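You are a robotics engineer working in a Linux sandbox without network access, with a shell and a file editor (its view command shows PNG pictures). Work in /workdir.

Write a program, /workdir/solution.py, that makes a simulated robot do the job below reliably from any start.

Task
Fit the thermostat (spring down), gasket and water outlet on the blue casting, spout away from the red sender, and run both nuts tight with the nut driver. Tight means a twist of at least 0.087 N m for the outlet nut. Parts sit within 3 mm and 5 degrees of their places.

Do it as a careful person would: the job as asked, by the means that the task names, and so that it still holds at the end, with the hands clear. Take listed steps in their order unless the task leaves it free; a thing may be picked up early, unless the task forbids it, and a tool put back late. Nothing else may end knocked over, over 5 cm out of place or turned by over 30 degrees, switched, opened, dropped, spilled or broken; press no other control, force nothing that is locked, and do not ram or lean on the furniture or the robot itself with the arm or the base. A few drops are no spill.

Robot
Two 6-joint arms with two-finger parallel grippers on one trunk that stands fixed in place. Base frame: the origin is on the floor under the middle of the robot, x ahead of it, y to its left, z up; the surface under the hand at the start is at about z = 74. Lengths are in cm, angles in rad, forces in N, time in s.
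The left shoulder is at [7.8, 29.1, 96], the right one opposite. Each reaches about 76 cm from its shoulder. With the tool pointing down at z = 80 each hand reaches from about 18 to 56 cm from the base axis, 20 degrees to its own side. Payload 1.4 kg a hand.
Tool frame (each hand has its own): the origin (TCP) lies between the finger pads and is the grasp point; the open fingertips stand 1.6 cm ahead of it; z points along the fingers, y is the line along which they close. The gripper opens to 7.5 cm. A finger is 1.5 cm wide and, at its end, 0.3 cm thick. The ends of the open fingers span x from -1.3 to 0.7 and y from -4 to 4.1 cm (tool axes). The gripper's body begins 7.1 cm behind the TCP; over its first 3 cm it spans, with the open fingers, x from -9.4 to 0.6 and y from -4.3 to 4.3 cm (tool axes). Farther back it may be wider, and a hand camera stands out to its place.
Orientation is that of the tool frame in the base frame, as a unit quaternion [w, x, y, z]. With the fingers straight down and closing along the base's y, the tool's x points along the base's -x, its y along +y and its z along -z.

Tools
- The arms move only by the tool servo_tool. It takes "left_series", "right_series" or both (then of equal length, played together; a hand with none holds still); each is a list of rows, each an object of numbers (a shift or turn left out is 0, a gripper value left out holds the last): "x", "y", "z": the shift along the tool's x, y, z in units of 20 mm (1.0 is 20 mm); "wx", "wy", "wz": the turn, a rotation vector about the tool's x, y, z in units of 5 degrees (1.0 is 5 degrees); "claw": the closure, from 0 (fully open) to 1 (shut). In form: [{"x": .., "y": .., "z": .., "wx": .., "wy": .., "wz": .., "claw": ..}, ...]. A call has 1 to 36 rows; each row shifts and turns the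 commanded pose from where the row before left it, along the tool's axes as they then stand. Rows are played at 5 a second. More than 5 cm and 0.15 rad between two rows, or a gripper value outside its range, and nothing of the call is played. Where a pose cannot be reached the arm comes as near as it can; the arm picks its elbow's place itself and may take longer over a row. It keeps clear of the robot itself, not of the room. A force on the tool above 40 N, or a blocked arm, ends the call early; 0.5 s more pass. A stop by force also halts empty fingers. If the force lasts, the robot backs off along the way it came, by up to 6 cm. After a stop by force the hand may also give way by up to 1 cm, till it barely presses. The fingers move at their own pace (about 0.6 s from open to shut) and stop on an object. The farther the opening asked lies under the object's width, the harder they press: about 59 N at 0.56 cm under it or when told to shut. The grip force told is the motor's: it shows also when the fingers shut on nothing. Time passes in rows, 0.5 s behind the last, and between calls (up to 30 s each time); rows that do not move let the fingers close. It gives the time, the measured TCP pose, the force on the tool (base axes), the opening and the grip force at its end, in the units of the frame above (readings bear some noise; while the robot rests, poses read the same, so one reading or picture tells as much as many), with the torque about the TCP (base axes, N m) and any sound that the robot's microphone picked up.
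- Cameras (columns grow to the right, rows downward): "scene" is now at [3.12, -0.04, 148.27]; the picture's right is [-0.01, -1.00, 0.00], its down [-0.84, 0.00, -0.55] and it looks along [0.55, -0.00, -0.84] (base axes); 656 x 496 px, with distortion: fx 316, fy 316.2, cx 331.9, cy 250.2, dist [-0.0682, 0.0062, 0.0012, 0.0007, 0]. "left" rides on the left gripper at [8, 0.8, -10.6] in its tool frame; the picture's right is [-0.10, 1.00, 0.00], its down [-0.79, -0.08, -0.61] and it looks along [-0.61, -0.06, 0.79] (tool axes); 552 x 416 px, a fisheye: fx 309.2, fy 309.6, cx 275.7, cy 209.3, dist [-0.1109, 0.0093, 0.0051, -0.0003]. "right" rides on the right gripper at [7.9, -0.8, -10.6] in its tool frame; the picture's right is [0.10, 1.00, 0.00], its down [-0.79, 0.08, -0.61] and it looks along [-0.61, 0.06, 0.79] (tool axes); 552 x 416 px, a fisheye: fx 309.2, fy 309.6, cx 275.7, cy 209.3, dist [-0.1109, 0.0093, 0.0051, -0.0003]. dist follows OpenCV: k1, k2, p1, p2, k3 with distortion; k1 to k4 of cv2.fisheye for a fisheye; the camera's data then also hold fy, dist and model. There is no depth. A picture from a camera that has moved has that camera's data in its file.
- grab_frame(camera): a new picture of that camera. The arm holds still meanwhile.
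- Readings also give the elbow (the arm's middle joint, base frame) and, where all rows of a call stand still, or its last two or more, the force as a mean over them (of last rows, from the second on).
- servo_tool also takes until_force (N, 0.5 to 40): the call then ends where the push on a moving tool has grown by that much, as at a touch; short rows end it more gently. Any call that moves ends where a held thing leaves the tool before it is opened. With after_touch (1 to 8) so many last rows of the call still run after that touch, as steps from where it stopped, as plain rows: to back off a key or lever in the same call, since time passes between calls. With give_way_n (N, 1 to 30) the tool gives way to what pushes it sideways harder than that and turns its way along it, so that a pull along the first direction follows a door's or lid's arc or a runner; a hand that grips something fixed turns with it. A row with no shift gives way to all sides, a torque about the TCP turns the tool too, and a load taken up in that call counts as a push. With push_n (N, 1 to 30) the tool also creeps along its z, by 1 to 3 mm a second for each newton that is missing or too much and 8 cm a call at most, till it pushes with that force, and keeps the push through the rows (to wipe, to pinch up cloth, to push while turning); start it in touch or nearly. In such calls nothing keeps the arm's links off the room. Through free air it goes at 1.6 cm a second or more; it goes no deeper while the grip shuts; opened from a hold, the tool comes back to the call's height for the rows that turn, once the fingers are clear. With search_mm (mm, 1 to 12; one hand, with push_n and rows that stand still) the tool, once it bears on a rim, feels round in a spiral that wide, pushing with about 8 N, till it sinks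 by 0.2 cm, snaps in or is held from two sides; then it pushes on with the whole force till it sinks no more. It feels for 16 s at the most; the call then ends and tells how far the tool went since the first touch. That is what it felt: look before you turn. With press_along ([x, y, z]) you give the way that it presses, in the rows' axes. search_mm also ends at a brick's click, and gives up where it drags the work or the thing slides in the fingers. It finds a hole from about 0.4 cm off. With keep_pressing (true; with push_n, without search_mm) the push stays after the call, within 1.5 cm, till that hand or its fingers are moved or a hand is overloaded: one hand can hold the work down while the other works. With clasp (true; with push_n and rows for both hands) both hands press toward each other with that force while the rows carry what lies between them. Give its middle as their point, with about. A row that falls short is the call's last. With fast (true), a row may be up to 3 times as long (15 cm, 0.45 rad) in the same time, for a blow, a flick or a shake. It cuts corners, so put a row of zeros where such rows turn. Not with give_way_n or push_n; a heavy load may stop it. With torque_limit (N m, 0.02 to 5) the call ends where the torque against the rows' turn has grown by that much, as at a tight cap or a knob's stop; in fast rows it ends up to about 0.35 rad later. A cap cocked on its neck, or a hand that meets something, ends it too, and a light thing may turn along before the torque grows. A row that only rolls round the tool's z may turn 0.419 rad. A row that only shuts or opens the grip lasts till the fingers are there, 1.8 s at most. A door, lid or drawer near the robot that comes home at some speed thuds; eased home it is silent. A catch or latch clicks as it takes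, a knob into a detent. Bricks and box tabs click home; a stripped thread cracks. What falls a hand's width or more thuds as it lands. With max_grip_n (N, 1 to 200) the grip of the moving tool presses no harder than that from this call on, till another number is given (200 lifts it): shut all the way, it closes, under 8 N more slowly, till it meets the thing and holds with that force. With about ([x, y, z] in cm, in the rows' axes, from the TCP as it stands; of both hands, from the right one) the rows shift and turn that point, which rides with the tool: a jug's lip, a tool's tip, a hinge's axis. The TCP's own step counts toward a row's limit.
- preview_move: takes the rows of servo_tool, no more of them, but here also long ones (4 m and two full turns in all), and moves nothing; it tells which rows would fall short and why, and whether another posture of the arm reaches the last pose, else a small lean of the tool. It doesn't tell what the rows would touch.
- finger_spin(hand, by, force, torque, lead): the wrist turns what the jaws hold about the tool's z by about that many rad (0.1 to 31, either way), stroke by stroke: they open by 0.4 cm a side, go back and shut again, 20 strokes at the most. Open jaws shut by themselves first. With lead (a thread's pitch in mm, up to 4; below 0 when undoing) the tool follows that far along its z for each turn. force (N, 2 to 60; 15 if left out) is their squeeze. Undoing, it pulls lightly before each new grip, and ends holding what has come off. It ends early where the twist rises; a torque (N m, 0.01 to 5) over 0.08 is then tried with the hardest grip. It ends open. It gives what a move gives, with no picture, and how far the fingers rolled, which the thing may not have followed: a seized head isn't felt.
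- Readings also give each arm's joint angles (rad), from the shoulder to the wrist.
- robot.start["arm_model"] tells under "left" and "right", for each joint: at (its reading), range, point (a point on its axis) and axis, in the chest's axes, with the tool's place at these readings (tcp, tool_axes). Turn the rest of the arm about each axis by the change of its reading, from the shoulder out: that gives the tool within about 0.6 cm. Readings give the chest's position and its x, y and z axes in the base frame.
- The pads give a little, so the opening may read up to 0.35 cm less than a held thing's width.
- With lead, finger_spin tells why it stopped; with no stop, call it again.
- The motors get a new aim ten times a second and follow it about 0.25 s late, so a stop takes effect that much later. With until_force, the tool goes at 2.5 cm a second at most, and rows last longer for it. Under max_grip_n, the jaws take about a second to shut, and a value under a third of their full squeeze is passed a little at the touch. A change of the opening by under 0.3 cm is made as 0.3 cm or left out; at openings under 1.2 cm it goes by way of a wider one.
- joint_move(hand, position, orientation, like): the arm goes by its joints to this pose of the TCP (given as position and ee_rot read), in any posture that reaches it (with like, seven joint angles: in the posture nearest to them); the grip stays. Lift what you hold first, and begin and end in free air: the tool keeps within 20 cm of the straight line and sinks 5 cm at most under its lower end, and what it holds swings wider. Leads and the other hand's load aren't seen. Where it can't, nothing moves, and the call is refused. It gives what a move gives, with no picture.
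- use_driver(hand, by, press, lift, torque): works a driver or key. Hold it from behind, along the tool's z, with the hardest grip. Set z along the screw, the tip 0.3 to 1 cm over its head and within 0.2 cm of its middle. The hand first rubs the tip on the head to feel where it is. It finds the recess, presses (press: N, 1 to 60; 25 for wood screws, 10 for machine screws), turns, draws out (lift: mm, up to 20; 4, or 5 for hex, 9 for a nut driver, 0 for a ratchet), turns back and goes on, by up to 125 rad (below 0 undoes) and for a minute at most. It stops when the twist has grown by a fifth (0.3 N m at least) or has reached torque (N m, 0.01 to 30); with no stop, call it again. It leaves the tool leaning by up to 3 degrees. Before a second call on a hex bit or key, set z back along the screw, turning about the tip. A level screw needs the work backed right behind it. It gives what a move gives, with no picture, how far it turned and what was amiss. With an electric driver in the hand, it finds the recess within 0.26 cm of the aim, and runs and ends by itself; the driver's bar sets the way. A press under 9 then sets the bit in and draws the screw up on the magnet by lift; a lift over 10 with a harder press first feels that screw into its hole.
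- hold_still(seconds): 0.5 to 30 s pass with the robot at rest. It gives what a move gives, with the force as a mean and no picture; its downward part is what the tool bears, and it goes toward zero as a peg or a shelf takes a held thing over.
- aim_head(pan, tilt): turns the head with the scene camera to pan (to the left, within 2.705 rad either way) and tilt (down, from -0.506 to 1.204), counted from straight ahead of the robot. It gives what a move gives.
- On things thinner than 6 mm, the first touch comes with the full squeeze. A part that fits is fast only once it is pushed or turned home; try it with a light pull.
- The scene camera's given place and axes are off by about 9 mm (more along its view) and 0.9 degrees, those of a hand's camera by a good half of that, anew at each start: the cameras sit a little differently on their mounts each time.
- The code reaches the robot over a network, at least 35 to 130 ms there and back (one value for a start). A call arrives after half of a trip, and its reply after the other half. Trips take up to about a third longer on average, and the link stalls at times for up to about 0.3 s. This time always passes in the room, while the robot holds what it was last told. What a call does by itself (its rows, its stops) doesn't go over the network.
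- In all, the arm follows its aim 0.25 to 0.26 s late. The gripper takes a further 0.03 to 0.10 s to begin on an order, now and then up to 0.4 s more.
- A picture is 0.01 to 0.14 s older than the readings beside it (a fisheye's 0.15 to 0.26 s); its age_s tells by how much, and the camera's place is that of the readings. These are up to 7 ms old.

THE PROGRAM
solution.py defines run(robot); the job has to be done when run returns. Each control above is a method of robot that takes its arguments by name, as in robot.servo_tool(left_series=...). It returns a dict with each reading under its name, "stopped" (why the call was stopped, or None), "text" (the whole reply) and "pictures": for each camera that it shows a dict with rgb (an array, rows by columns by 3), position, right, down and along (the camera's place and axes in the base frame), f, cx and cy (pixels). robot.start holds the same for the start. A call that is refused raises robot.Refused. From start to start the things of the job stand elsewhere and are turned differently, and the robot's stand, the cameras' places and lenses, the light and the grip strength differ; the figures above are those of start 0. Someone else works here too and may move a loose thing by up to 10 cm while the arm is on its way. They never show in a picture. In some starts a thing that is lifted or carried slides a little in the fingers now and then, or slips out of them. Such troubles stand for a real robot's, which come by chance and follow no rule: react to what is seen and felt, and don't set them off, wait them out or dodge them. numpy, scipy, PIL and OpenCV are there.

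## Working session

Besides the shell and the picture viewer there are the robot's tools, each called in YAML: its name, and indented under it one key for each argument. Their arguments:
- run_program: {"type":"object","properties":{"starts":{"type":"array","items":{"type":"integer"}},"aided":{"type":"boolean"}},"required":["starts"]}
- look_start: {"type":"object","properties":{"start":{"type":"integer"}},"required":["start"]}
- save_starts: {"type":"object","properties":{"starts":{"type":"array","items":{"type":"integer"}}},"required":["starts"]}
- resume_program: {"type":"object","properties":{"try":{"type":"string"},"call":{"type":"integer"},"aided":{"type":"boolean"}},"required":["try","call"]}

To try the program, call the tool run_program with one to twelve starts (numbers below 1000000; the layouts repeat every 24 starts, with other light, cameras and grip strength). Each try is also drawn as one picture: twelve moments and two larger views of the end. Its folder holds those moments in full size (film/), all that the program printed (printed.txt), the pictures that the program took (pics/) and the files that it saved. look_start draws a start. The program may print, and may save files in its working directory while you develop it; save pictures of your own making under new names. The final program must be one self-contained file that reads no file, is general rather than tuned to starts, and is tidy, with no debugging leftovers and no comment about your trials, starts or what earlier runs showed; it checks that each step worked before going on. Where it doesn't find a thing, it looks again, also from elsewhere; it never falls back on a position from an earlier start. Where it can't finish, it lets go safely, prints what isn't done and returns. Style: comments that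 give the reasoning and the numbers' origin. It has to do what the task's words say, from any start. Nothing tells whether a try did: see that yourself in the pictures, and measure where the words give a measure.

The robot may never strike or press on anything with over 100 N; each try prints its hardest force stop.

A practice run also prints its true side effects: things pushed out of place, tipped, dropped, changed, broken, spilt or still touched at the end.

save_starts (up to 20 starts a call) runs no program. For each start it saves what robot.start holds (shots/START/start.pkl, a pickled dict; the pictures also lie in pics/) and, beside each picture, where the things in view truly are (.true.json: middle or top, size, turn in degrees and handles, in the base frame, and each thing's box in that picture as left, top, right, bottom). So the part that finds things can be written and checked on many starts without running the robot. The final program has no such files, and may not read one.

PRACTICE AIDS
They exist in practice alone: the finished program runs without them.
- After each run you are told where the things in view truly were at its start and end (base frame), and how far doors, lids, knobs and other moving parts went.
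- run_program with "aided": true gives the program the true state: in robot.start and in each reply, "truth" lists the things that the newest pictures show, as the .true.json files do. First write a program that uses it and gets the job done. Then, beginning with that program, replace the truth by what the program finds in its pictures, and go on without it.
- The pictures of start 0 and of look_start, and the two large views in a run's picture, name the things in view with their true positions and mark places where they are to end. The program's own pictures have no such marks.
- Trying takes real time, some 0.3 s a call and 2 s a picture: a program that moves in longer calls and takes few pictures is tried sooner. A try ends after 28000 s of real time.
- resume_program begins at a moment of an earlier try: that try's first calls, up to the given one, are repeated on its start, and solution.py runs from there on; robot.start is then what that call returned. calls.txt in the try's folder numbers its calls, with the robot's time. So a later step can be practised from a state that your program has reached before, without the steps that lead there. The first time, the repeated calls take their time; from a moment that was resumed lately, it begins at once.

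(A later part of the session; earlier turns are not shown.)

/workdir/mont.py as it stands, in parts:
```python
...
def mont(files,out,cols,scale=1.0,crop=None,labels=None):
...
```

```bash
cd /workdir; for s in 27 33 9; do echo "=== $s"; sed -n '/== 5/,$p' runs/033_start$s/log.txt | grep -v '^  File\|^    \|Traceback' | cut -c1-190 | head -40; done
```

```text
=== 27
== 5 tightening the left nut call 172 t=358 real 679
[172]  plan nut driver right pen 0.0 lean 50 q [   6.   15.   51. -116.   -5.   -6.] -> [ 34.  43. -18. -65.  31.  31.] goal
[175]   look jump right [ 0.17 -0.05  0.2 ] 0.87
[175]  spot nut driver [ -3.52 -28.96  -5.53] y-8 t0.5  true [ -3.5 -29.   -0.6] y0 t0
[175]  plan nut driver right pen 0.0 lean 50 q [   9.   16.   50. -114.  -15.  -14.] -> [ 34.  43. -18. -65.  31.  31.] goal
[193]  lifted [ -3.24 -28.89  -1.05] y-5 t1.8 F [ 0.4 -0.3 -4.3]
[194]   held [ -3.3  -28.93  -1.05] y-5 t1.4 m 0.95 0.93 dg [-0.02 -0.14  0.01] F [ 0.4 -0.3 -4.3]  true [ -3.2 -29.    3.9] y-2 t1
[194]  pick nut driver True 2.69
[196]   look jump right [-0.01 -0.03 -0.28] 0.85
[196]   held [-0.68  4.14  4.67] y21 t13.9 m 0.85 0.85 dg [0.   0.04 0.  ] F [0.3 0.2 1.8]  true [-1.8  3.8  9.4] y22 t14
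[198]   held [-0.31  4.37  3.46] y20 t15.3 m 0.84 0.84 dg [0. 0. 0.] F [-0.1  0.   1.6]  true [-1.6  3.9  8.2] y22 t15
[202]   held [0.07 4.58 1.54] y20 t0.7 m 0.88 0.88 dg [ 0.01 -0.01 -0.01] F [-5.9 -5.   0.2]  true [-0.1  4.6  6.4] y22 t1
[202]  hook_in True
[287]  drive 73 [0.05 0.05 0.09 0.07 0.07 0.07 0.1  0.05 0.03 0.06 0.11 0.44] open 2.69 2.75 2.78
[289]   look jump right [ 0.08 -0.23 -0.23] 0.76
[291]  lifted [0.73 5.5  3.74] y5 t2.4 F [-0.1  0.1 -3.8]
[292]   look jump right [-0.17  0.08 -0.18] 0.82
[292]   held [0.62 5.56 3.59] y5 t1.8 m 0.95 0.95 dg [ 0.09 -0.01  0.03] F [-0.1  0.1 -3.8]  true [0.5 5.4 8.5] y9 t2
  FAIL a nut can't be made out on its stud
  FAIL a nut can't be made out on its stud
  FAIL a nut can't be made out on its stud
  FAIL a nut can't be made out on its stud
  FAIL a nut can't be made out on its stud
  FAIL a nut can't be made out on its stud
  FAIL a nut can't be made out on its stud
<run_path>.Failed: a nut can't be made out on its stud

real 1382 cpu 101 {'cpu_costs': 10, 'cpu_travel': 3, 'cpu_look': 45, 'cpu_spot': 16, 'cpu_plan': 7, 'cpu_lift': 0, 'cpu_pick': 13, 'cpu_rub': 1, 'cpu_hook_in': 3}
=== 33
== 5 tightening the left nut call 240 t=662 real 1176
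[240]  plan nut driver right pen 0.0 lean 50 q [   5.   16.   50. -115.   -1.   -1.] -> [ 33.  44. -19. -64.  35.  35.] goal
[242]   look jump right [-0.01  0.28  0.07] 0.89
[242]  spot nut driver [ -3.47 -28.96  -5.54] y-7 t0.3  true [ -3.5 -29.   -0.6] y0 t0
[242]  plan nut driver right pen 0.0 lean 50 q [   8.   16.   49. -114.  -11.   -9.] -> [ 32.  44. -19. -64.  35.  36.] goal
[260]  lifted [ -2.91 -29.09  -1.12] y-19 t1.7 F [ 1.1  1.8 -2.8]
[261]   held [ -3.08 -29.04  -1.12] y-19 t0.5 m 0.93 0.93 dg [-0.09 -0.1   0.03] F [ 1.1  1.8 -2.8]  true [ -3.1 -29.1   3.8] y-20 t1
[261]  pick nut driver True 2.71
[263]   held [-0.13  3.73  5.11] y79 t14.8 m 0.86 0.87 dg [ 0.01  0.02 -0.  ] F [0.2 0.1 0.6]  true [-0.3  2.4  9.9] y76 t15
[265]   held [0.03 4.11 3.5 ] y79 t15.8 m 0.81 0.83 dg [ 0.04  0.02 -0.  ] F [-0.6 -0.7  1.7]  true [-0.1  2.7  8.2] y76 t16
[269]   held [0.01 4.62 1.52] y80 t0.4 m 0.90 0.88 dg [-0.   -0.03  0.  ] F [1.3 0.8 2.4]  true [0.  4.6 6.4] y77 t0
[269]  hook_in True
[353]  drive 72 [0.12 0.06 0.09 0.08 0.09 0.09 0.1  0.02 0.06 0.1  0.25 0.55] open 2.7 2.71 2.75
[357]  lifted [0.91 5.43 3.81] y41 t1.9 F [ 0.2  0.2 -3.3]
[358]   held [0.82 5.4  3.73] y42 t1.8 m 0.90 0.91 dg [ 0.   -0.05  0.01] F [ 0.2  0.2 -3.3]  true [0.7 5.4 8.6] y45 t2
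[360]   look jump right [-0.25  0.17  0.12] 0.75
  FAIL a nut can't be made out on its stud
  FAIL a nut can't be made out on its stud
  FAIL a nut can't be made out on its stud
  FAIL a nut can't be made out on its stud
  FAIL a nut can't be made out on its stud
  FAIL a nut can't be made out on its stud
  FAIL a nut can't be made out on its stud
<run_path>.Failed: a nut can't be made out on its stud

real 2037 cpu 298 {'cpu_costs': 175, 'cpu_travel': 5, 'cpu_look': 58, 'cpu_spot': 20, 'cpu_plan': 176, 'cpu_lift': 0, 'cpu_pick': 20, 'cpu_rub': 1, 'cpu_hook_in': 3}
=== 9
== 5 tightening the left nut call 294 t=805 real 1278
[294]  plan nut driver right pen 0.0 lean 50 q [   5.   16.   50. -116.   -2.   -2.] -> [ 33.  43. -19. -64.  34.  35.] goal
[296]  spot nut driver [ -3.49 -28.94  -5.54] y-9 t0.6  true [ -3.5 -29.   -0.6] y0 t0
[296]  plan nut driver right pen 0.0 lean 49 q [   8.   17.   49. -113.  -13.  -11.] -> [ 33.  44. -19. -64.  34.  35.] goal
[318]  lifted [ -3.08 -28.83  -1.01] y-3 t2.2 F [ 0.3  0.5 -4.4]
[319]   held [ -3.21 -28.88  -0.99] y-3 t1.7 m 0.92 0.91 dg [-0.07 -0.13  0.03] F [ 0.3  0.5 -4.4]  true [ -3.1 -28.9   3.9] y-2 t1
[319]  pick nut driver True 2.72
[321]   held [-0.14  3.95  4.77] y79 t14.5 m 0.80 0.86 dg [-0.03  0.08 -0.18] F [-0.5 -0.3  0.6]  true [-0.3  2.7  9.5] y80 t17
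[323]   held [0.15 4.31 3.34] y79 t15.9 m 0.81 0.80 dg [ 0.12  0.01 -0.06] F [ 0.3 -1.1  2.8]  true [-0.1  2.9  8.1] y80 t17
[327]   held [0.05 4.6  1.51] y80 t0.7 m 0.95 0.96 dg [ 0.05  0.01 -0.02] F [-4.4 -1.6  2.4]  true [0.  4.5 6.4] y80 t2
[327]  hook_in True
[411]  drive 72 [0.06 0.1  0.07 0.06 0.09 0.03 0.09 0.06 0.1  0.08 0.31 0.57] open 2.7 2.72 2.76
[413]   look jump right [ 0.07 -0.15 -0.21] 0.73
[415]  lifted [0.9  5.47 3.81] y41 t1.8 F [ 1.3  0.7 -3.8]
[416]   held [0.95 5.38 3.66] y41 t1.6 m 0.93 0.93 dg [ 0.09 -0.09 -0.  ] F [ 1.3  0.7 -3.8]  true [0.7 5.4 8.6] y47 t2
[418]   look jump right [-0.26  0.22 -0.09] 0.79
  FAIL a nut can't be made out on its stud
  FAIL a nut can't be made out on its stud
  FAIL a nut can't be made out on its stud
  FAIL a nut can't be made out on its stud
  FAIL a nut can't be made out on its stud
  FAIL a nut can't be made out on its stud
  FAIL a nut can't be made out on its stud
<run_path>.Failed: a nut can't be made out on its stud

real 2134 cpu 368 {'cpu_costs': 235, 'cpu_travel': 5, 'cpu_look': 63, 'cpu_spot': 25, 'cpu_plan': 237, 'cpu_lift': 0, 'cpu_pick': 21, 'cpu_rub': 1, 'cpu_find': 7, 'cpu_hook_in': 3}
```

```bash
cd /workdir && cat dev.py | head -60; for s in 27 33 9; do ls runs/033_start$s/pics/*.png | tail -9 | tr '\n' ' '; echo; done; cat mont.py
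```

```text
import glob,pickle,sys,time,json,os
for f in sorted(glob.glob('/workdir/src/[0-8]*.py')): exec(compile(open(f).read(),f,'exec'))
from mont import mont
np.set_printoptions(precision=3,suppress=True,linewidth=170)
def rd(r,h):
    q=r[h+'_ee_rot']; return frame(r[h+'_position'],Rotation.from_quat([q[1],q[2],q[3],q[0]]).as_matrix())
def paint_on(v,items,sc=2,crop=None,gam=0.8,flip=True,others=None):
    im=(255*(v.rgb[...,::-1]/255.)**gam).astype(np.uint8)
    im=cv2.resize(im,None,fx=sc,fy=sc,interpolation=cv2.INTER_CUBIC)
    for shape,t in items:
        e=v.edges_of(shape,t,others)
        if not len(e): continue
        uv,n=v.normals(e,t); o,s=v.steps(uv,n,e[:,16],2); ok=(s*np.exp(-.5*(o/.7)**2)).max(1)>0.3
        for u,k in zip(uv,ok): cv2.circle(im,tuple(int(a) for a in ((u+.5)*sc-.5)*8),int(8*max(.6,sc/4)),(0,255,0) if k else (0,0,255),-1,cv2.LINE_AA,3)
    if crop is not None:
        c,r=crop; c=(np.array(c)*sc).astype(int); r=int(r*sc); im=cv2.copyMakeBorder(im,r,r,r,r,0); c=np.clip(c,0,np.array(im.shape[1::-1])-2*r); im=im[c[1]:c[1]+2*r,c[0]:c[0]+2*r]
    return im[::-1,::-1].copy() if flip and v.fisheye else im
exec(compile(open('/workdir/devtools.py').read(),'devtools','exec'))
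def true_poses(truth,origin):
    out=[]
    for t in truth:
        c=np.array(t['centre'])-origin; yaw=(t['yaw']+90)*DEG; n=t['name']
        if 'wax' in n: out.append(('thermostat',frame(c+[0,0,.7]),t['tilt']))
        elif n=='water outlet': out.append(('outlet',frame(c-[0,0,3.7])@turn(Z,yaw)@shift(-1.15,0,0),t['tilt']))
        elif n=='outlet nut': out.append(('nut',frame(c)@turn(Z,yaw),t['tilt']))
        elif 'gasket' in n: out.append(('gasket',frame(c-[0,0,.1])@turn(Z,yaw),t['tilt']))
        elif 'driver' in n: out.append(('nut driver',frame(c-[0,0,4.9])@turn(Z,yaw),t['tilt']))
    return out
def surveys(pat='runs/023_*'):
    for d in sorted(glob.glob(pat),key=lambda s:int(s.split('start')[1])):
        if os.path.exists(d+'/survey.pkl'):
            b,vs,tr,o=undump(d+'/survey.pkl')
            for v in vs: v.rgb=v.rgb.astype(np.float32)
            th={}
            for t in tr:
                for k in t: th[k['name'],tuple(k['centre'])]=k
            yield d.split('start')[1],b,vs,true_poses(th.values(),o)
def pic_of(run,call):
    calls=[int(l.split()[0]) for l in open(run+'/calls.txt') if 'grab_frame' in l]
    files=[f for f in sorted(glob.glob(run+'/pics/*.png'),key=lambda s:int(os.path.basename(s).split('_')[0])) if '/000_' not in f]
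    f=files[calls.index(call)]; d=json.load(open(f[:-3]+'json')); d['rgb']=cv2.imread(f)[...,::-1].copy()
    return f.split('_')[-1][:-4],d
class Fake:
    calls=0
    def __init__(s,run): s.run=run
    def grab_frame(s,camera):
        side,d=pic_of(s.run,s.calls); assert side==camera; return {'pictures':{side:d}}
def relook(job,run,call,opening=None):
    fake=Fake(run); fake.calls=call; side,_=pic_of(run,call); h=job.hands[side=='right']; h.robot=fake
    if opening is not None: h.opening=opening
    return h,job.look(h)
runs/033_start27/pics/334_right.png runs/033_start27/pics/338_right.png runs/033_start27/pics/340_right.png runs/033_start27/pics/344_right.png runs/033_start27/pics/348_right.png runs/033_start27/pics/352_right.png runs/033_start27/pics/356_right.png runs/033_start27/pics/360_right.png runs/033_start27/pics/364_right.png 
runs/033_start33/pics/402_right.png runs/033_start33/pics/405_right.png runs/033_start33/pics/407_right.png runs/033_start33/pics/411_right.png runs/033_start33/pics/415_right.png runs/033_start33/pics/419_right.png runs/033_start33/pics/423_right.png runs/033_start33/pics/427_right.png runs/033_start33/pics/431_right.png 
runs/033_start9/pics/466_right.png runs/033_start9/pics/470_right.png runs/033_start9/pics/472_right.png runs/033_start9/pics/476_right.png runs/033_start9/pics/480_right.png runs/033_start9/pics/484_right.png runs/033_start9/pics/488_right.png runs/033_start9/pics/492_right.png runs/033_start9/pics/496_right.png 
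import cv2,numpy as np,sys
def mont(files,out,cols,scale=1.0,crop=None,labels=None):
    ims=[]
    for i,f in enumerate(files):
        im=cv2.imread(f) if isinstance(f,str) else f
        if crop: im=im[crop[1]:crop[3],crop[0]:crop[2]]
        im=cv2.resize(im,None,fx=scale,fy=scale,interpolation=cv2.INTER_CUBIC if scale>1 else cv2.INTER_AREA)
        l=labels[i] if labels else (f.split('/')[-1][:-4] if isinstance(f,str) else str(i))
        cv2.putText(im,str(l),(3,14),cv2.FONT_HERSHEY_SIMPLEX,0.5,(0,0,0),3);cv2.putText(im,str(l),(3,14),cv2.FONT_HERSHEY_SIMPLEX,0.5,(255,255,255),1)
        ims.append(im)
    H=max(i.shape[0] for i in ims);W=max(i.shape[1] for i in ims)
    rows=(len(ims)+cols-1)//cols
    M=np.zeros((rows*H,cols*W,3),np.uint8)
    for i,im in enumerate(ims): M[i//cols*H:i//cols*H+im.shape[0],i%cols*W:i%cols*W+im.shape[1]]=im
    cv2.imwrite(out,M)
if __name__=='__main__':
    mont(sys.argv[4:],sys.argv[1],int(sys.argv[2]),float(sys.argv[3]))
```

```bash
cd /workdir && python - <<'EOF'
import cv2
from mont import mont
fs=['runs/033_start27/pics/340_right.png','runs/033_start33/pics/407_right.png','runs/033_start9/pics/472_right.png','runs/033_start9/pics/496_right.png']
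mont([cv2.imread(f)[::-1,::-1].copy() for f in fs],'v/m.png',2,1.5,labels=fs)
EOF
grep -h see_nut runs/033_*/log.txt | cut -c1-120
```

```text
[180]  see_nut [0.   4.6  1.89] y21 t0.0  true [0.  4.6 1.9] y150 t0
[190]  see_nut [0.   4.6  1.89] y20 t0.0  true [0.  4.6 1.9] y150 t0
[202]  see_nut [0.  4.6 1.9] y15 t0.0  true [0.  4.6 1.9] y149 t0
[214]  see_nut [0.   4.6  1.89] y17 t0.0  true [0.  4.6 1.9] y150 t0
[226]  see_nut [0.   4.6  1.89] y19 t0.0  true [0.  4.6 1.9] y150 t0
[236]  see_nut [0.  4.6 1.9] y24 t0.0  true [0.  4.6 1.9] y150 t0
[248]  see_nut [0.   4.6  1.91] y20 t0.0  true [0.  4.6 1.9] y150 t0
[260]  see_nut [0.   4.6  1.87] y17 t0.0  true [0.  4.6 1.9] y149 t0
[272]  see_nut [0.   4.6  1.93] y-1 t0.0  true [0.  4.6 1.9] y149 t0
[284]  see_nut [0.   4.6  1.88] y26 t0.0  true [0.  4.6 1.9] y149 t0
[286]  see_nut [0.   4.6  1.91] y28 t0.0  true [0.  4.6 1.9] y149 t0
[386]  see_nut [0.   4.6  1.32] y20 t0.0  true [0.1 4.6 1.3] y139 t0
[486]  see_nut [ 0.   -4.6   1.33] y14 t0.0  true [ 0.  -4.6  1.3] y9 t0
real 2742 cpu 133 {'cpu_costs': 4, 'cpu_travel': 4, 'cpu_look': 69, 'cpu_spot': 14, 'cpu_plan': 3, 'cpu_lift': 1, 'cpu_p
[299]  see_nut [0.  4.6 1.3] y44 t0.0  true [0.1 4.6 1.3] y49 t0
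[399]  see_nut [ 0.   -4.6   1.42] y7 t0.0  true [ 0.  -4.6  1.3] y6 t0
real 2355 cpu 132 {'cpu_costs': 34, 'cpu_travel': 3, 'cpu_look': 50, 'cpu_spot': 13, 'cpu_plan': 34, 'cpu_lift': 0, 'cpu
    self.see_nut(hand, nut, start)
  File "solution.py", line 1769, in see_nut
[307]  see_nut [0.   4.6  1.89] y29 t0.0  true [0.  4.6 1.9] y-149 t180
[403]  see_nut [0.   4.6  1.37] y30 t0.0  true [0.  4.6 1.3] y-152 t180
[503]  see_nut [ 0.   -4.6   1.34] y17 t0.0  true [ 0.1 -4.7  1.3] y77 t0
real 2865 cpu 232 {'cpu_costs': 88, 'cpu_travel': 5, 'cpu_look': 66, 'cpu_spot': 30, 'cpu_plan': 90, 'cpu_lift': 0, 'cpu
[294]  see_nut [0.   4.6  1.29] y15 t0.0  true [0.  4.6 1.3] y-162 t0
[306]  see_nut [ 0.   -4.6   1.81] y23 t0.0  true [ 0.  -4.6  1.9] y81 t0
[318]  see_nut [ 0.   -4.6   1.86] y26 t0.0  true [ 0.  -4.6  1.9] y81 t0
[329]  see_nut [ 0.   -4.6   1.87] y22 t0.0  true [ 0.  -4.6  1.9] y81 t0
[341]  see_nut [ 0.   -4.6   1.84] y24 t0.0  true [ 0.  -4.6  1.9] y81 t0
[355]  see_nut [ 0.   -4.6   1.86] y20 t0.0  true [ 0.  -4.6  1.9] y81 t0
[365]  see_nut [ 0.   -4.6   1.88] y28 t0.0  true [ 0.  -4.6  1.9] y81 t0
[377]  see_nut [ 0.   -4.6   1.87] y28 t0.0  true [ 0.  -4.6  1.9] y83 t0
[389]  see_nut [ 0.   -4.6   1.86] y19 t0.0  true [ 0.  -4.6  1.9] y73 t0
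[401]  see_nut [ 0.   -4.6   1.83] y13 t0.0  true [ 0.1 -4.6  1.9] y76 t0
[415]  see_nut [ 0.   -4.6   1.82] y16 t0.0  true [ 0.1 -4.6  1.9] y76 t0
[417]  see_nut [ 0.   -4.6   1.82] y18 t0.0  true [ 0.1 -4.6  1.9] y76 t0
[429]  see_nut [ 0.   -4.6   1.87] y13 t0.0  true [ 0.1 -4.6  1.9] y76 t0
[431]  see_nut [ 0.   -4.6   1.84] y10 t0.0  true [ 0.1 -4.6  1.9] y76 t0
[433]  see_nut [ 0.   -4.6   1.88] y18 t0.0  true [ 0.1 -4.6  1.9] y76 t0
[437]  see_nut [ 0.   -4.6   1.89] y16 t0.0  true [ 0.1 -4.6  1.9] y76 t0
[439]  see_nut [ 0.   -4.6   1.84] y20 t0.0  true [ 0.1 -4.6  1.9] y76 t0
[441]  see_nut [ 0.   -4.6   1.88] y17 t0.0  true [ 0.1 -4.6  1.9] y76 t0
[443]  see_nut [ 0.   -4.6   1.88] y14 t0.0  true [ 0.1 -4.6  1.9] y76 t0
[445]  see_nut [ 0.   -4.6   1.86] y10 t0.0  true [ 0.1 -4.6  1.9] y76 t0
[449]  see_nut [ 0.   -4.6   1.88] y12 t0.0  true [ 0.1 -4.6  1.9] y76 t0
[451]  see_nut [ 0.   -4.6   1.87] y17 t0.0  true [ 0.1 -4.6  1.9] y76 t0
[453]  see_nut [ 0.   -4.6   1.84] y14 t0.0  true [ 0.1 -4.6  1.9] y76 t0
[455]  see_nut [ 0.   -4.6   1.87] y17 t0.0  true [ 0.1 -4.6  1.9] y76 t0
[457]  see_nut [ 0.   -4.6   1.87] y15 t0.0  true [ 0.1 -4.6  1.9] y76 t0
[461]  see_nut [ 0.   -4.6   1.83] y20 t0.0  true [ 0.1 -4.6  1.9] y76 t0
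[463]  see_nut [ 0.   -4.6   1.85] y16 t0.0  true [ 0.1 -4.6  1.9] y76 t0
[465]  see_nut [ 0.   -4.6   1.83] y17 t0.0  true [ 0.1 -4.6  1.9] y76 t0
[467]  see_nut [ 0.   -4.6   1.87] y15 t0.0  true [ 0.1 -4.6  1.9] y76 t0
[469]  see_nut [ 0.   -4.6   1.87] y15 t0.0  true [ 0.1 -4.6  1.9] y76 t0
[473]  see_nut [ 0.   -4.6   1.88] y11 t0.0  true [ 0.1 -4.6  1.9] y76 t0
[475]  see_nut [ 0.   -4.6   1.83] y20 t0.0  true [ 0.1 -4.6  1.9] y76 t0
[477]  see_nut [ 0.   -4.6   1.84] y16 t0.0  true [ 0.1 -4.6  1.9] y76 t0
[479]  see_nut [ 0.   -4.6   1.84] y19 t0.0  true [ 0.1 -4.6  1.9] y76 t0
[481]  see_nut [ 0.   -4.6   1.84] y20 t0.0  true [ 0.1 -4.6  1.9] y76 t0
real 2174 cpu 200 {'cpu_costs': 39, 'cpu_travel': 7, 'cpu_look': 80, 'cpu_spot': 14, 'cpu_plan': 35, 'cpu_lift': 1, 'cpu
    self.see_nut(hand, nut, start)
  File "solution.py", line 1769, in see_nut
[272]  see_nut [0.   4.6  1.35] y-4 t0.0  true [0.  4.6 1.3] y-126 t0
[448]  see_nut [ 0.   -4.6   1.37] y42 t0.0  true [ 0.  -4.6  1.3] y42 t0
real 2360 cpu 121 {'cpu_costs': 9, 'cpu_travel': 4, 'cpu_look': 58, 'cpu_spot': 16, 'cpu_plan': 8, 'cpu_lift': 0, 'cpu_p
[296]  see_nut [0.   4.6  1.37] y33 t0.0  true [0.1 4.6 1.3] y-38 t0
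[308]  see_nut [ 0.   -4.6   1.88] y22 t0.0  true [ 0.  -4.6  1.9] y142 t0
[318]  see_nut [ 0.   -4.6   1.86] y25 t0.0  true [ 0.  -4.6  1.9] y142 t0
[330]  see_nut [ 0.   -4.6   1.88] y24 t0.0  true [ 0.  -4.6  1.9] y144 t0
[340]  see_nut [ 0.   -4.6   1.88] y31 t0.0  true [ 0.  -4.6  1.9] y147 t0
[354]  see_nut [ 0.   -4.6   1.87] y28 t0.0  true [ 0.1 -4.6  1.9] y145 t0
[356]  see_nut [ 0.   -4.6   1.84] y29 t0.0  true [ 0.1 -4.6  1.9] y145 t0
[456]  see_nut [ 0.   -4.6   1.31] y6 t0.0  true [ 0.1 -4.6  1.3] y129 t0
real 2510 cpu 131 {'cpu_costs': 7, 'cpu_travel': 5, 'cpu_look': 61, 'cpu_spot': 19, 'cpu_plan': 7, 'cpu_lift': 1, 'cpu_p
[182]  see_nut [0.   4.6  1.94] y18 t0.0  true [0.  4.6 1.9] y139 t0
[279]  see_nut [0.   4.6  1.37] y45 t0.0  true [0.  4.7 1.3] y112 t0
[379]  see_nut [ 0.   -4.6   1.46] y10 t0.0  true [ 0.1 -4.5  1.3] y127 t0
real 2325 cpu 101 {'cpu_costs': 5, 'cpu_travel': 3, 'cpu_look': 49, 'cpu_spot': 14, 'cpu_plan': 5, 'cpu_lift': 0, 'cpu_p
[207]  see_nut [0.   4.6  1.87] y24 t0.0  true [0.  4.5 1.9] y-158 t0
real 1492 cpu 114 {'cpu_costs': 13, 'cpu_travel': 2, 'cpu_look': 50, 'cpu_spot': 20, 'cpu_plan': 6, 'cpu_lift': 0, 'cpu_
[262]  see_nut [0.   4.6  1.31] y5 t0.0  true [0.  4.6 1.3] y6 t0
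[274]  see_nut [ 0.   -4.6   1.91] y-8 t0.0  true [ 0.  -4.6  1.9] y49 t0
[369]  see_nut [ 0.   -4.6   1.38] y-0 t0.0  true [ 0.  -4.6  1.3] y58 t0
real 2306 cpu 98 {'cpu_costs': 5, 'cpu_travel': 3, 'cpu_look': 48, 'cpu_spot': 14, 'cpu_plan': 4, 'cpu_lift': 0, 'cpu_pi
    self.see_nut(hand, nut, start)
  File "solution.py", line 1769, in see_nut
```

View /workdir/v/m.png

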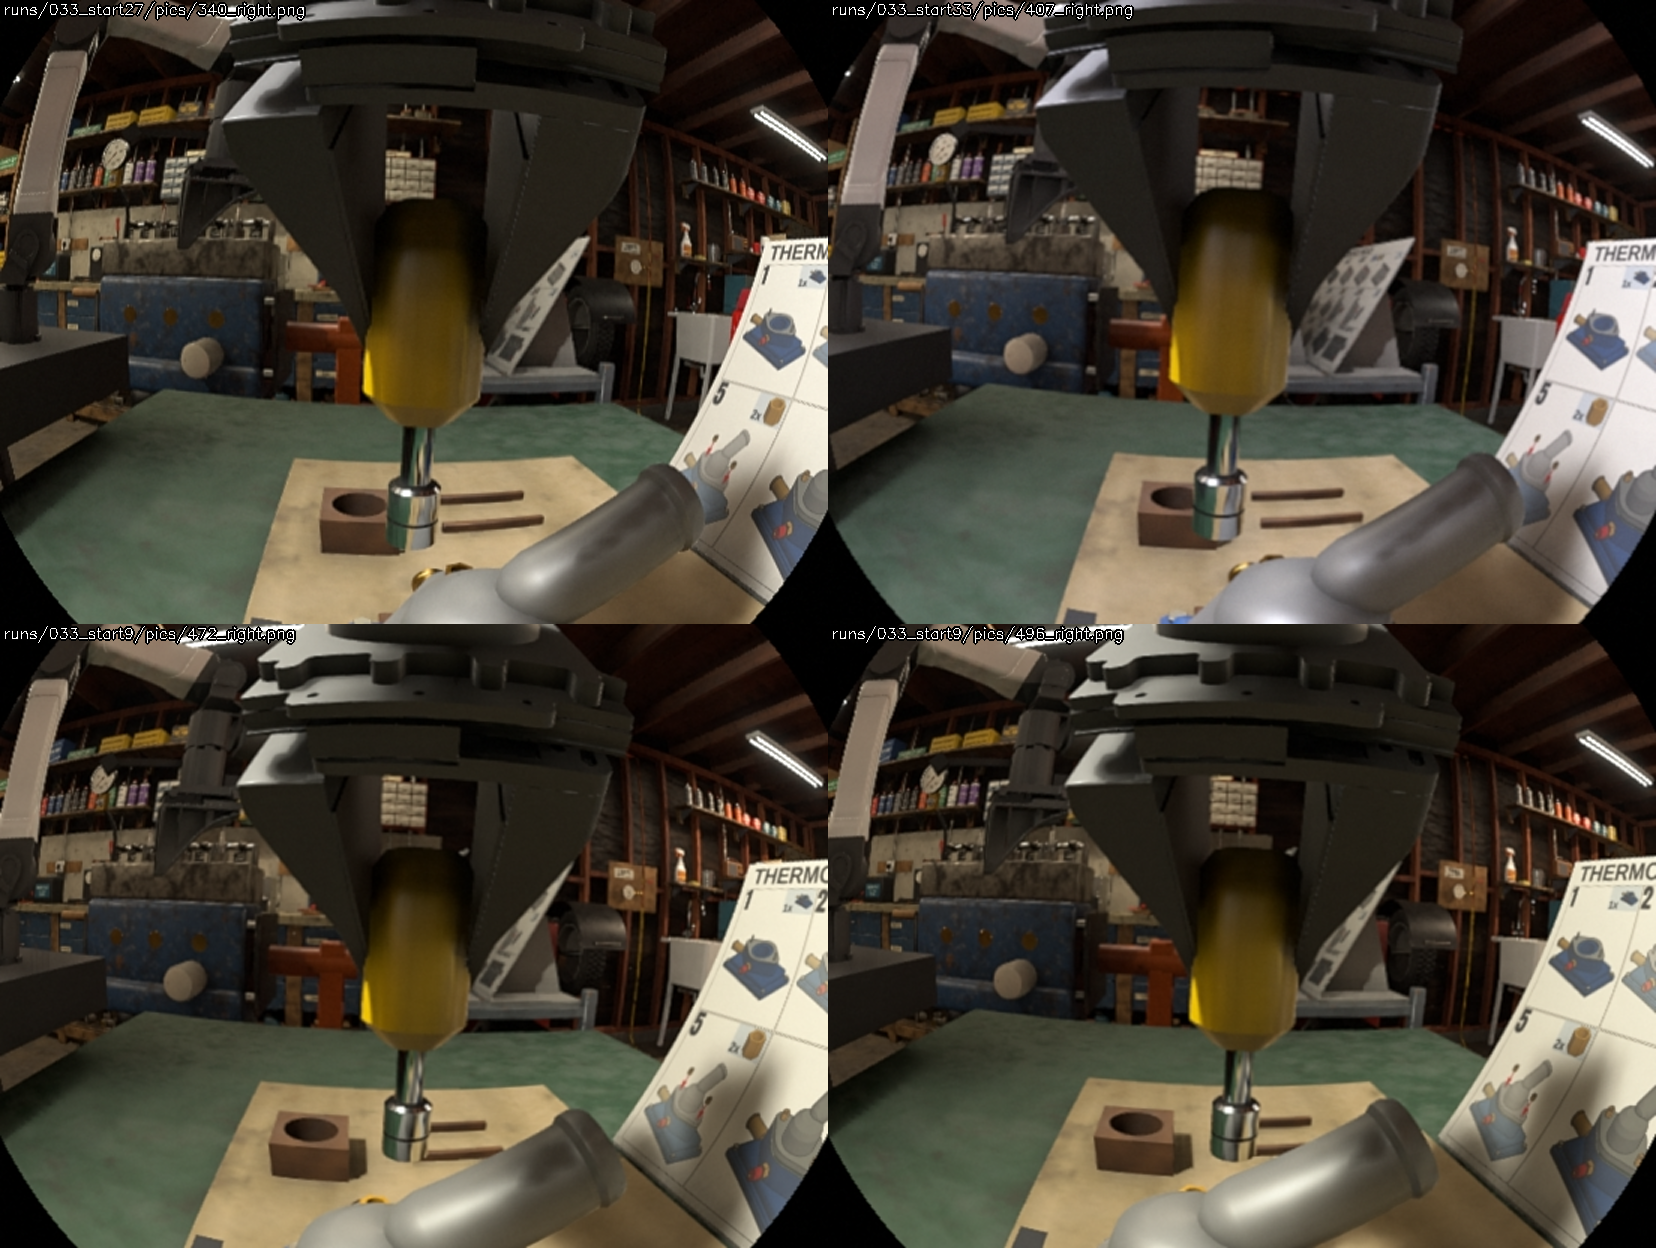

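```bash
cd /workdir && for s in 24; do echo "=== $s"; sed -n '/== 5/,$p' runs/033_start$s/log.txt | grep -v '^  File\|^    \|Traceback' | cut -c1-170 | head -110; done; grep check runs/033_start24/log.txt | cut -c1-150
```

```text
=== 24
== 5 tightening the left nut call 155 t=320 real 637
[155]  plan nut driver left pen 0.0 lean 60 q [-44.  63. -27. -92.  -8.  -9.] -> [-26.  29.  14. -90.  42.  25.] goal
[157]   look jump left [ 0.39  0.33 -0.22] 0.84
[157]  spot nut driver [ -3.52 -29.06  -5.49] y6 t0.1  true [ -3.5 -29.   -0.6] y0 t0
[157]  plan nut driver left pen 0.0 lean 60 q [-46.  62. -25. -95.  -4.  -7.] -> [-27.  29.  13. -90.  42.  25.] goal
[167]  lifted [ -3.35 -29.18  -0.97] y4 t0.2 F [ 0.9 -0.6 -3.5]
[168]   look jump left [-0.07  0.02 -0.29] 0.94
[168]   held [ -3.43 -29.05  -1.14] y3 t0.7 m 0.92 0.92 dg [0.02 0.09 0.12] F [ 0.9 -0.6 -3.5]  true [ -3.4 -29.1   3.7] y0 t0
[168]  pick nut driver True 2.71
[170]   held [-0.65  4.47  5.18] y28 t14.6 m 0.82 0.82 dg [-0.    0.02 -0.  ] F [1.1 0.  1.3]  true [-1.7  5.1  9.9] y22 t15
[172]   held [-0.26  4.66  3.31] y28 t15.3 m 0.82 0.84 dg [-0.03 -0.05  0.  ] F [-0.1 -1.   1.5]  true [-1.4  5.4  8. ] y24 t16
[176]   held [0.54 4.49 2.36] y29 t0.6 m 0.78 0.79 dg [-0.07  0.15  0.02] F [-2.1  1.2  5.6]  true [0.4 4.6 7.2] y26 t0
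[178]  lifted [1.73 4.16 4.97] y27 t2.6 F [ 1.1 -1.5 -3.4]
[178]  hook_in False
[180]  see_nut [0.   4.6  1.89] y21 t0.0  true [0.  4.6 1.9] y150 t0
[182]   look jump left [ 0.   -0.25  0.02] 0.71
[182]   held [-0.26  4.56  3.49] y20 t10.2 m 0.79 0.79 dg [ 0.02  0.07 -0.01] F [-5.6  0.3  0.3]  true [-1.   5.2  8.3] y18 t10
[186]   held [0.08 4.55 2.23] y20 t1.0 m 0.82 0.82 dg [-0.01  0.06  0.01] F [-4.   3.3  9. ]  true [0.  4.8 7.1] y18 t1
[188]  lifted [1.13 4.36 4.79] y18 t2.4 F [-0.1 -1.5 -4.3]
[188]  hook_in False
[190]  see_nut [0.   4.6  1.89] y20 t0.0  true [0.  4.6 1.9] y150 t0
[192]   held [-0.46  4.25  3.47] y66 t15.1 m 0.88 0.89 dg [-0.05 -0.01  0.  ] F [-0.1 -1.5  1.6]  true [-1.8  4.2  8.1] y63 t15
[194]   held [-0.49  4.45  3.4 ] y66 t15.3 m 0.89 0.90 dg [-0.01  0.   -0.  ] F [-2.4  0.7  0.7]  true [-1.9  4.4  8.1] y63 t15
[198]   look jump left [-0.01 -0.18  0.2 ] 0.66
[198]   held [0.09 4.54 2.28] y67 t0.1 m 0.72 0.80 dg [-0.07  0.11  0.02] F [-6.  -0.3  9.6]  true [0.  4.6 7.1] y65 t0
[200]  lifted [1.15 4.46 4.87] y65 t2.1 F [ 0.7 -1.3 -3.1]
[200]  hook_in False
[202]  see_nut [0.  4.6 1.9] y15 t0.0  true [0.  4.6 1.9] y149 t0
[204]   held [-0.14  4.52  3.49] y28 t15.6 m 0.81 0.82 dg [-0.04 -0.03 -0.03] F [-0.7 -0.1  1.8]  true [-1.3  5.3  8.2] y26 t15
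[206]   held [-0.09  4.62  3.48] y28 t15.6 m 0.82 0.81 dg [ 0.01 -0.01 -0.  ] F [-1.4 -0.6  0.2]  true [-1.3  5.4  8.2] y24 t15
[210]   held [0.59 4.29 2.35] y28 t2.5 m 0.79 0.81 dg [-0.02 -0.08  0.04] F [-1.7  0.6  6.1]  true [0.3 4.7 7.2] y27 t1
[212]  lifted [1.85 4.17 4.99] y26 t4.6 F [ 3.8 -1.4 -2. ]
[212]  hook_in False
[214]  see_nut [0.   4.6  1.89] y17 t0.0  true [0.  4.6 1.9] y150 t0
[216]   held [-0.28  4.5   3.32] y50 t10.1 m 0.86 0.86 dg [ 0.04  0.03 -0.01] F [-0.3 -0.4  1.9]  true [-1.3  4.8  8.1] y49 t7
[220]   held [0.51 4.38 2.25] y51 t1.8 m 0.85 0.85 dg [ 0.02 -0.04  0.02] F [-8.6  2.2  8.3]  true [0.1 4.6 7.1] y49 t1
[222]  lifted [1.68 4.12 4.91] y49 t4.2 F [-0.9 -0.3 -3.6]
[222]  hook_in False
  FAIL the socket does not go over the nut
[226]  see_nut [0.   4.6  1.89] y19 t0.0  true [0.  4.6 1.9] y150 t0
[228]   held [-0.24  4.42  3.22] y79 t14.4 m 0.75 0.83 dg [-0.01  0.11 -0.02] F [-1.9  1.4  1.2]  true [-1.5  4.1  7.9] y76 t12
[232]   held [0.58 4.68 2.26] y80 t2.6 m 0.81 0.82 dg [ 0.09 -0.19  0.03] F [-7.   4.1  5.7]  true [0.1 4.6 7.1] y77 t1
[234]  lifted [1.46 4.34 4.76] y78 t3.4 F [-0.7  0.6 -4.6]
[234]  hook_in False
[236]  see_nut [0.  4.6 1.9] y24 t0.0  true [0.  4.6 1.9] y150 t0
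[238]   held [-0.3   4.35  3.41] y24 t10.7 m 0.74 0.80 dg [-0.07 -0.12 -0.02] F [ 0.2 -0.7 -1.7]  true [-1.2  5.2  8.2] y22 t7
[240]   held [-0.2   4.64  3.31] y24 t10.6 m 0.72 0.73 dg [ 0.   -0.01 -0.01] F [ 1.5 -1.  -3.3]  true [-1.2  5.4  8.1] y22 t7
[244]   held [0.77 4.39 2.38] y24 t2.0 m 0.79 0.78 dg [-0.02  0.02  0.01] F [-4.5  1.8  4.4]  true [0.4 4.8 7.3] y22 t2
[246]  lifted [1.96 3.97 4.96] y22 t3.8 F [ 0.3  0.1 -3.8]
[246]  hook_in False
[248]  see_nut [0.   4.6  1.91] y20 t0.0  true [0.  4.6 1.9] y150 t0
[250]   held [-1.01  4.22  3.35] y66 t11.4 m 0.75 0.86 dg [-0.15  0.56  0.01] F [-0.1 -0.2  1.5]  true [-2.1  4.1  8.1] y65 t12
[252]   held [-0.51  4.31  3.37] y67 t15.0 m 0.83 0.83 dg [-0.01  0.02  0.  ] F [-0.1  0.3  2.7]  true [-1.8  4.3  8.1] y65 t15
[256]   held [0.51 4.59 2.28] y67 t2.4 m 0.84 0.86 dg [ 0.08 -0.16  0.03] F [-6.1 -1.5  9.5]  true [0.1 4.6 7.1] y66 t1
[258]  lifted [1.65 4.17 4.8 ] y65 t3.7 F [ 0.2 -0.6 -3.7]
[258]  hook_in False
[260]  see_nut [0.   4.6  1.87] y17 t0.0  true [0.  4.6 1.9] y149 t0
[262]   held [-0.32  4.35  3.22] y30 t14.6 m 0.75 0.78 dg [-0.09 -0.01 -0.04] F [-1.4 -0.5  0.6]  true [-1.5  5.2  7.9] y29 t12
[264]   held [-0.16  4.65  3.3 ] y31 t14.8 m 0.82 0.81 dg [-0.03  0.04 -0.01] F [-0.4  0.3  2.9]  true [-1.4  5.5  8. ] y29 t12
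[268]   held [0.69 4.4  2.34] y30 t1.4 m 0.78 0.81 dg [-0.03  0.01  0.03] F [-2.9  2.1  5.3]  true [0.4 4.7 7.2] y29 t2
[270]  lifted [1.96 4.05 4.92] y28 t3.3 F [ 0.8  0.6 -3.5]
[270]  hook_in False
[272]  see_nut [0.   4.6  1.93] y-1 t0.0  true [0.  4.6 1.9] y149 t0
[274]   held [-0.24  4.6   3.49] y33 t10.1 m 0.77 0.80 dg [ 0.04  0.05 -0.01] F [-0.6 -0.6  2. ]  true [-1.2  5.1  8.3] y31 t7
[278]   held [0.47 4.54 2.35] y33 t0.7 m 0.78 0.78 dg [-0.09  0.22  0.02] F [-1.5  0.9  4.5]  true [0.3 4.7 7.2] y33 t1
[280]  lifted [1.65 4.15 4.93] y31 t2.9 F [ 0.6  0.  -4.4]
[280]  hook_in False
  FAIL the socket does not go over the nut
[284]  see_nut [0.   4.6  1.88] y26 t0.0  true [0.  4.6 1.9] y149 t0
[284]  hook_in False
[286]  see_nut [0.   4.6  1.91] y28 t0.0  true [0.  4.6 1.9] y149 t0
[288]   held [-0.38  4.53  3.22] y28 t10.1 m 0.73 0.74 dg [-0.04 -0.02 -0.02] F [-2.9  0.1  1.5]  true [-1.1  5.2  8. ] y27 t9
[290]   held [-0.28  4.79  3.16] y28 t9.9 m 0.76 0.76 dg [ 0.    0.   -0.01] F [ 2.4 -0.8 -1.8]  true [-1.1  5.4  8. ] y27 t8
[294]   held [0.19 4.33 1.63] y28 t1.3 m 0.75 0.81 dg [-0.01 -0.09  0.01] F [ 0.3 -0.6  1.2]  true [0.1 4.6 6.5] y27 t1
[294]  hook_in True
[379]  drive 73 [0.12 0.08 0.08 0.08 0.09 0.07 0.06 0.09 0.11 0.07 0.15 0.38] open 2.68 2.73 2.78
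[383]  lifted [1.14 4.4  3.89] y10 t1.5 F [ 0.1 -0.1 -4.1]
[384]   held [1.16 4.34 3.82] y11 t0.8 m 0.80 0.81 dg [ 0.05 -0.04  0.05] F [ 0.1 -0.1 -4.1]  true [1.1 4.4 8.7] y15 t1
[386]  see_nut [0.   4.6  1.32] y20 t0.0  true [0.1 4.6 1.3] y139 t0
== 6 tightening the right nut call 386 t=951 real 1925
[388]   held [-0.7  -4.49  4.58] y28 t13.7 m 0.87 0.88 dg [ 0.04  0.09 -0.02] F [ 0.3 -0.4  2.3]  true [-1.7 -3.8  9.3] y31 t14
[390]   held [-0.29 -4.35  3.33] y28 t15.0 m 0.85 0.88 dg [-0.01  0.03 -0.01] F [-2.1  0.   1. ]  true [-1.4 -3.6  8.1] y31 t16
[394]   held [ 0.07 -4.67  1.56] y28 t0.6 m 0.74 0.74 dg [ 0.04 -0.02  0.02] F [-2.5  0.7  5.1]  true [ 0.1 -4.5  6.4] y31 t1
[394]  hook_in True
[479]  drive 73 [0.06 0.12 0.09 0.08 0.06 0.11 0.09 0.05 0.09 0.11 0.26 0.54] open 2.68 2.72 2.77
[483]  lifted [ 1.   -4.98  3.84] y-1 t1.2 F [ 2.  -0.5 -4.2]
[484]   held [ 1.   -5.1   3.67] y0 t1.2 m 0.88 0.88 dg [ 0.02 -0.09  0.05] F [ 2.  -0.5 -4.2]  true [ 0.9 -4.9  8.6] y4 t1
[486]  see_nut [ 0.   -4.6   1.33] y14 t0.0  true [ 0.  -4.6  1.3] y9 t0
== 7 putting the nut driver back call 486 t=1299 real 2688
[488]   look jump left [ 0.27  0.27 -0.21] 0.93
[488]   held [ -3.46 -28.55  -0.06] y11 t13.8 m 0.86 0.86 dg [ 0.    0.02 -0.01] F [0.3 0.2 2.2]  true [ -4.2 -27.6   4.7] y13 t14
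[490]   held [ -3.3  -28.98  -1.39] y11 t15.1 m 0.85 0.85 dg [-0.01  0.01 -0.  ] F [0.1 0.6 1.8]  true [ -4.1 -28.    3.3] y13 t15
[493]   held [ -3.6  -28.97  -3.55] y10 t0.4 m 0.87 0.86 dg [-0.01  0.02  0.  ] F [-5.6  5.3  0.4]  true [ -3.5 -29.    1.3] y13 t0
[493]  hook_in True
[495]   held [ -3.56 -29.    -5.47] y10 t0.1 m 0.92 0.91 dg [ 0.02 -0.05  0.01] F [-8.1  8.7  1.9]  true [ -3.5 -29.   -0.6] y13 t0
[499]  check nut driver [ -3.53 -28.98  -5.5 ] y14 t1.8 m 0.83  true [ -3.5 -29.1  -0.6] y13 t0
real 2742 cpu 133 {'cpu_costs': 4, 'cpu_travel': 4, 'cpu_look': 69, 'cpu_spot': 14, 'cpu_plan': 3, 'cpu_lift': 1, 'cpu_pick': 11, 'cpu_rub': 1, 'cpu_hook_in': 36, 'cpu_se
[47]  check thermostat [ 0.02  0.06 -0.17] y-0 t0.1 m 0.88  true [ 0.   0.1 -0.9] y-69 t0
[74]  check gasket [-0.01  0.02 -0.01] y1 t0.8 m 0.91  true [0.  0.  0.1] y0 t0
[102]  check outlet [-0.07  0.06  0.17] y0 t0.4 m 0.72  true [1.3 0.1 3.9] y0 t0
[129]  check nut [0.   4.57 1.89] y29 t1.2 m 0.96  true [-0.1  4.6  1.9] y149 t0
[155]  check nut [-0.01 -4.68  1.87] y28 t0.5 m 0.94  true [ 0.  -4.6  1.9] y29 t0
[499]  check nut driver [ -3.53 -28.98  -5.5 ] y14 t1.8 m 0.83  true [ -3.5 -29.1  -0.6] y13 t0
```

```bash
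cd /workdir && for s in 32; do echo "=== $s"; sed -n '/== 6/,$p' runs/033_start$s/log.txt | grep -v '^  File\|^    \|Traceback' | cut -c1-170 | head -60; done; grep check runs/033_start32/log.txt | cut -c1-150
```

```text
=== 32
== 6 tightening the right nut call 294 t=802 real 1502
[296]   held [-0.79 -4.41  4.77] y20 t13.9 m 0.87 0.88 dg [ 0.01  0.03 -0.01] F [-0.4 -0.4  2.2]  true [-1.7 -3.5  9.5] y83 t14
[298]   held [-0.3  -4.32  3.24] y21 t15.0 m 0.88 0.89 dg [ 0.01 -0.01  0.  ] F [-1.7 -0.2  1.8]  true [-1.2 -3.3  8. ] y84 t15
[302]   held [ 0.56 -4.9   2.3 ] y21 t0.7 m 0.92 0.92 dg [0.   0.16 0.  ] F [-2.2  2.6  5.2]  true [ 0.5 -4.7  7.2] y81 t0
[304]  lifted [ 1.7  -5.51  4.69] y19 t2.5 F [ 4.5 -3.1 -1. ]
[304]  hook_in False
[306]  see_nut [ 0.   -4.6   1.81] y23 t0.0  true [ 0.  -4.6  1.9] y81 t0
[308]   look jump left [-0.08 -0.22 -0.1 ] 0.62
[308]   held [-0.48 -4.62  3.  ] y23 t9.4 m 0.87 0.87 dg [-0.02  0.05  0.  ] F [-1.1 -0.1 -2.4]  true [-1.1 -4.   7.8] y84 t9
[310]   held [-0.31 -4.33  2.99] y23 t9.5 m 0.88 0.88 dg [-0.02  0.01 -0.  ] F [ 3.1 -3.  -2. ]  true [-0.9 -3.7  7.8] y84 t9
[314]   look jump left [0.19 0.11 0.16] 0.65
[314]   held [ 0.83 -4.87  2.31] y23 t1.4 m 0.88 0.87 dg [-0.01  0.13 -0.  ] F [-5.1  3.9  6.4]  true [ 0.7 -4.6  7.2] y83 t0
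[316]  lifted [ 2.16 -5.5   4.82] y21 t3.6 F [-0.2 -0.7 -3.8]
[316]  hook_in False
[318]  see_nut [ 0.   -4.6   1.86] y26 t0.0  true [ 0.  -4.6  1.9] y81 t0
[320]   look jump left [-0.09 -0.25  0.02] 0.66
[320]   held [-0.67 -4.33  4.88] y13 t14.0 m 0.87 0.88 dg [-0.02  0.02 -0.  ] F [ 0.5 -0.3  2.2]  true [-1.3 -3.2  9.6] y73 t13
[322]   held [-0.28 -4.24  3.21] y13 t14.9 m 0.92 0.92 dg [ 0.    0.03 -0.  ] F [-0.2 -0.9  1.6]  true [-1.1 -3.1  8. ] y73 t14
[325]   held [ 0.53 -4.84  2.3 ] y13 t1.0 m 0.92 0.93 dg [-0.05  0.09  0.01] F [-4.2  3.   5.9]  true [ 0.5 -4.6  7.2] y72 t1
[327]  lifted [ 1.91 -5.26  4.78] y11 t2.7 F [ 1.7 -1.2 -3. ]
[327]  hook_in False
[329]  see_nut [ 0.   -4.6   1.87] y22 t0.0  true [ 0.  -4.6  1.9] y81 t0
[331]   held [-0.49 -4.42  4.84] y34 t13.7 m 0.88 0.87 dg [-0.06  0.04 -0.  ] F [-1.4 -1.3  2.9]  true [-1.5 -3.7  9.6] y94 t13
[333]   held [-0.01 -4.48  3.22] y35 t15.1 m 0.91 0.92 dg [-0. -0. -0.] F [ 0.4 -1.   1.5]  true [-1.2 -3.7  8. ] y94 t15
[337]   held [ 1.04 -5.03  2.32] y35 t2.6 m 0.87 0.88 dg [ 0.04 -0.   -0.  ] F [-7.7  2.5  5.4]  true [ 0.8 -4.8  7.3] y94 t2
[339]  lifted [ 2.56 -5.55  4.78] y33 t4.7 F [-0.4 -0.8 -4.2]
[339]  hook_in False
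[341]  see_nut [ 0.   -4.6   1.84] y24 t0.0  true [ 0.  -4.6  1.9] y81 t0
[343]   held [-0.58 -4.49  4.56] y58 t8.9 m 0.90 0.90 dg [0.   0.02 0.  ] F [ 2.9 -3.6 -2.2]  true [-1.4 -4.4  9.4] y117 t9
[345]   held [-0.01 -4.65  3.27] y59 t10.2 m 0.92 0.91 dg [ 0.    0.01 -0.  ] F [-1.2  0.1  2.7]  true [-0.9 -4.5  8.1] y117 t10
[349]   held [ 0.1  -4.72  2.23] y59 t0.5 m 0.85 0.87 dg [-0.11  0.2   0.04] F [-8.2  2.2  9.2]  true [ 0.1 -4.6  7.1] y114 t1
[351]  lifted [ 1.34 -5.36  4.69] y57 t1.8 F [ 0.5 -0.4 -3.8]
[351]  hook_in False
  FAIL the socket does not go over the nut
[355]  see_nut [ 0.   -4.6   1.86] y20 t0.0  true [ 0.  -4.6  1.9] y81 t0
[357]   held [-0.24 -4.42  3.29] y19 t14.7 m 0.88 0.88 dg [-0.01  0.06 -0.02] F [ 0.1 -0.6  0.9]  true [-1.1 -3.4  8. ] y76 t14
[361]   held [ 0.71 -4.96  2.34] y20 t1.6 m 0.88 0.88 dg [-0.04  0.08  0.02] F [-4.7  2.6  3.3]  true [ 0.6 -4.7  7.2] y76 t1
[363]  lifted [ 1.94 -5.54  4.78] y17 t3.7 F [ 0.7 -0.1 -3.7]
[363]  hook_in False
[365]  see_nut [ 0.   -4.6   1.88] y28 t0.0  true [ 0.  -4.6  1.9] y81 t0
[367]   held [-0.63 -4.4   4.9 ] y27 t8.9 m 0.86 0.88 dg [-0.01  0.05 -0.01] F [-0.3 -0.4  2. ]  true [-1.2 -3.8  9.7] y85 t8
[369]   held [-0.27 -4.42  3.35] y27 t9.9 m 0.91 0.92 dg [ 0. -0.  0.] F [ 0.9 -0.7  2.5]  true [-0.9 -3.8  8.2] y85 t10
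[373]   held [ 0.67 -4.83  2.34] y27 t1.2 m 0.87 0.87 dg [-0.08  0.12  0.03] F [-4.   4.4  4.7]  true [ 0.6 -4.6  7.2] y85 t1
[375]  lifted [ 1.9  -5.41  4.72] y25 t3.4 F [-0.4 -0.4 -4.1]
[375]  hook_in False
[377]  see_nut [ 0.   -4.6   1.87] y28 t0.0  true [ 0.  -4.6  1.9] y83 t0
[379]   POOR LOOK left 0.52 190
[379]   held [-0.66 -4.1   4.78] y15 t13.4 m 0.91 0.90 dg [-0.01  0.06 -0.01] F [-0.4 -0.6  2.5]  true [-1.4 -3.3  9.6] y73 t13
[381]   held [-0.31 -4.35  3.23] y14 t15.2 m 0.89 0.90 dg [ 0.   -0.01  0.01] F [1.3 0.4 1.6]  true [-1.1 -3.2  7.9] y73 t15
[385]   held [ 0.11 -4.84  2.18] y15 t1.1 m 0.86 0.87 dg [-0.12  0.15  0.03] F [-8.6  6.8  9. ]  true [ 0.2 -4.6  7.1] y72 t2
[387]  lifted [ 1.32 -5.34  4.61] y13 t1.8 F [ 4.1 -1.9 -4.5]
[387]  hook_in False
[389]  see_nut [ 0.   -4.6   1.86] y19 t0.0  true [ 0.  -4.6  1.9] y73 t0
[391]   held [-0.53 -4.37  4.55] y31 t13.1 m 0.90 0.89 dg [-0.03  0.13 -0.02] F [-1.5  0.3  3. ]  true [-1.5 -3.7  9.3] y90 t13
[393]   held [-0.1  -4.4   3.13] y31 t15.1 m 0.89 0.88 dg [-0.02  0.01 -0.  ] F [-2.7  1.8  1.9]  true [-1.2 -3.6  7.9] y90 t15
[397]   held [ 0.32 -4.91  2.2 ] y31 t0.4 m 0.87 0.88 dg [-0.11  0.15  0.06] F [-7.4  4.5  5.5]  true [ 0.2 -4.7  7.1] y90 t2
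[399]  lifted [ 1.42 -5.59  4.61] y29 t2.6 F [ 0.7  0.2 -4.1]
[399]  hook_in False
[401]  see_nut [ 0.   -4.6   1.83] y13 t0.0  true [ 0.1 -4.6  1.9] y76 t0
[403]   held [-0.71 -4.57  4.75] y47 t9.0 m 0.90 0.91 dg [-0.04  0.02 -0.02] F [-0.2  0.   1.9]  true [-1.6 -4.2  9.6] y106 t7
[44]  check thermostat [ 0.02 -0.01 -0.18] y-15 t0.0 m 0.94  true [ 0.   0.  -0.9] y29 t0
[70]  check gasket [-0.02  0.06  0.03] y0 t0.5 m 0.98  true [0.  0.  0.1] y0 t0
[118]  check outlet [-0.    0.09  0.16] y-0 t0.2 m 0.81  true [1.4 0.1 3.9] y0 t0
[145]  check nut [-0.04  4.56  1.93] y19 t0.3 m 0.97  true [0.  4.6 1.9] y-160 t0
[174]  check nut [-0.01 -4.64  1.88] y21 t0.7 m 0.81  true [ 0.  -4.6  1.9] y81 t0
```

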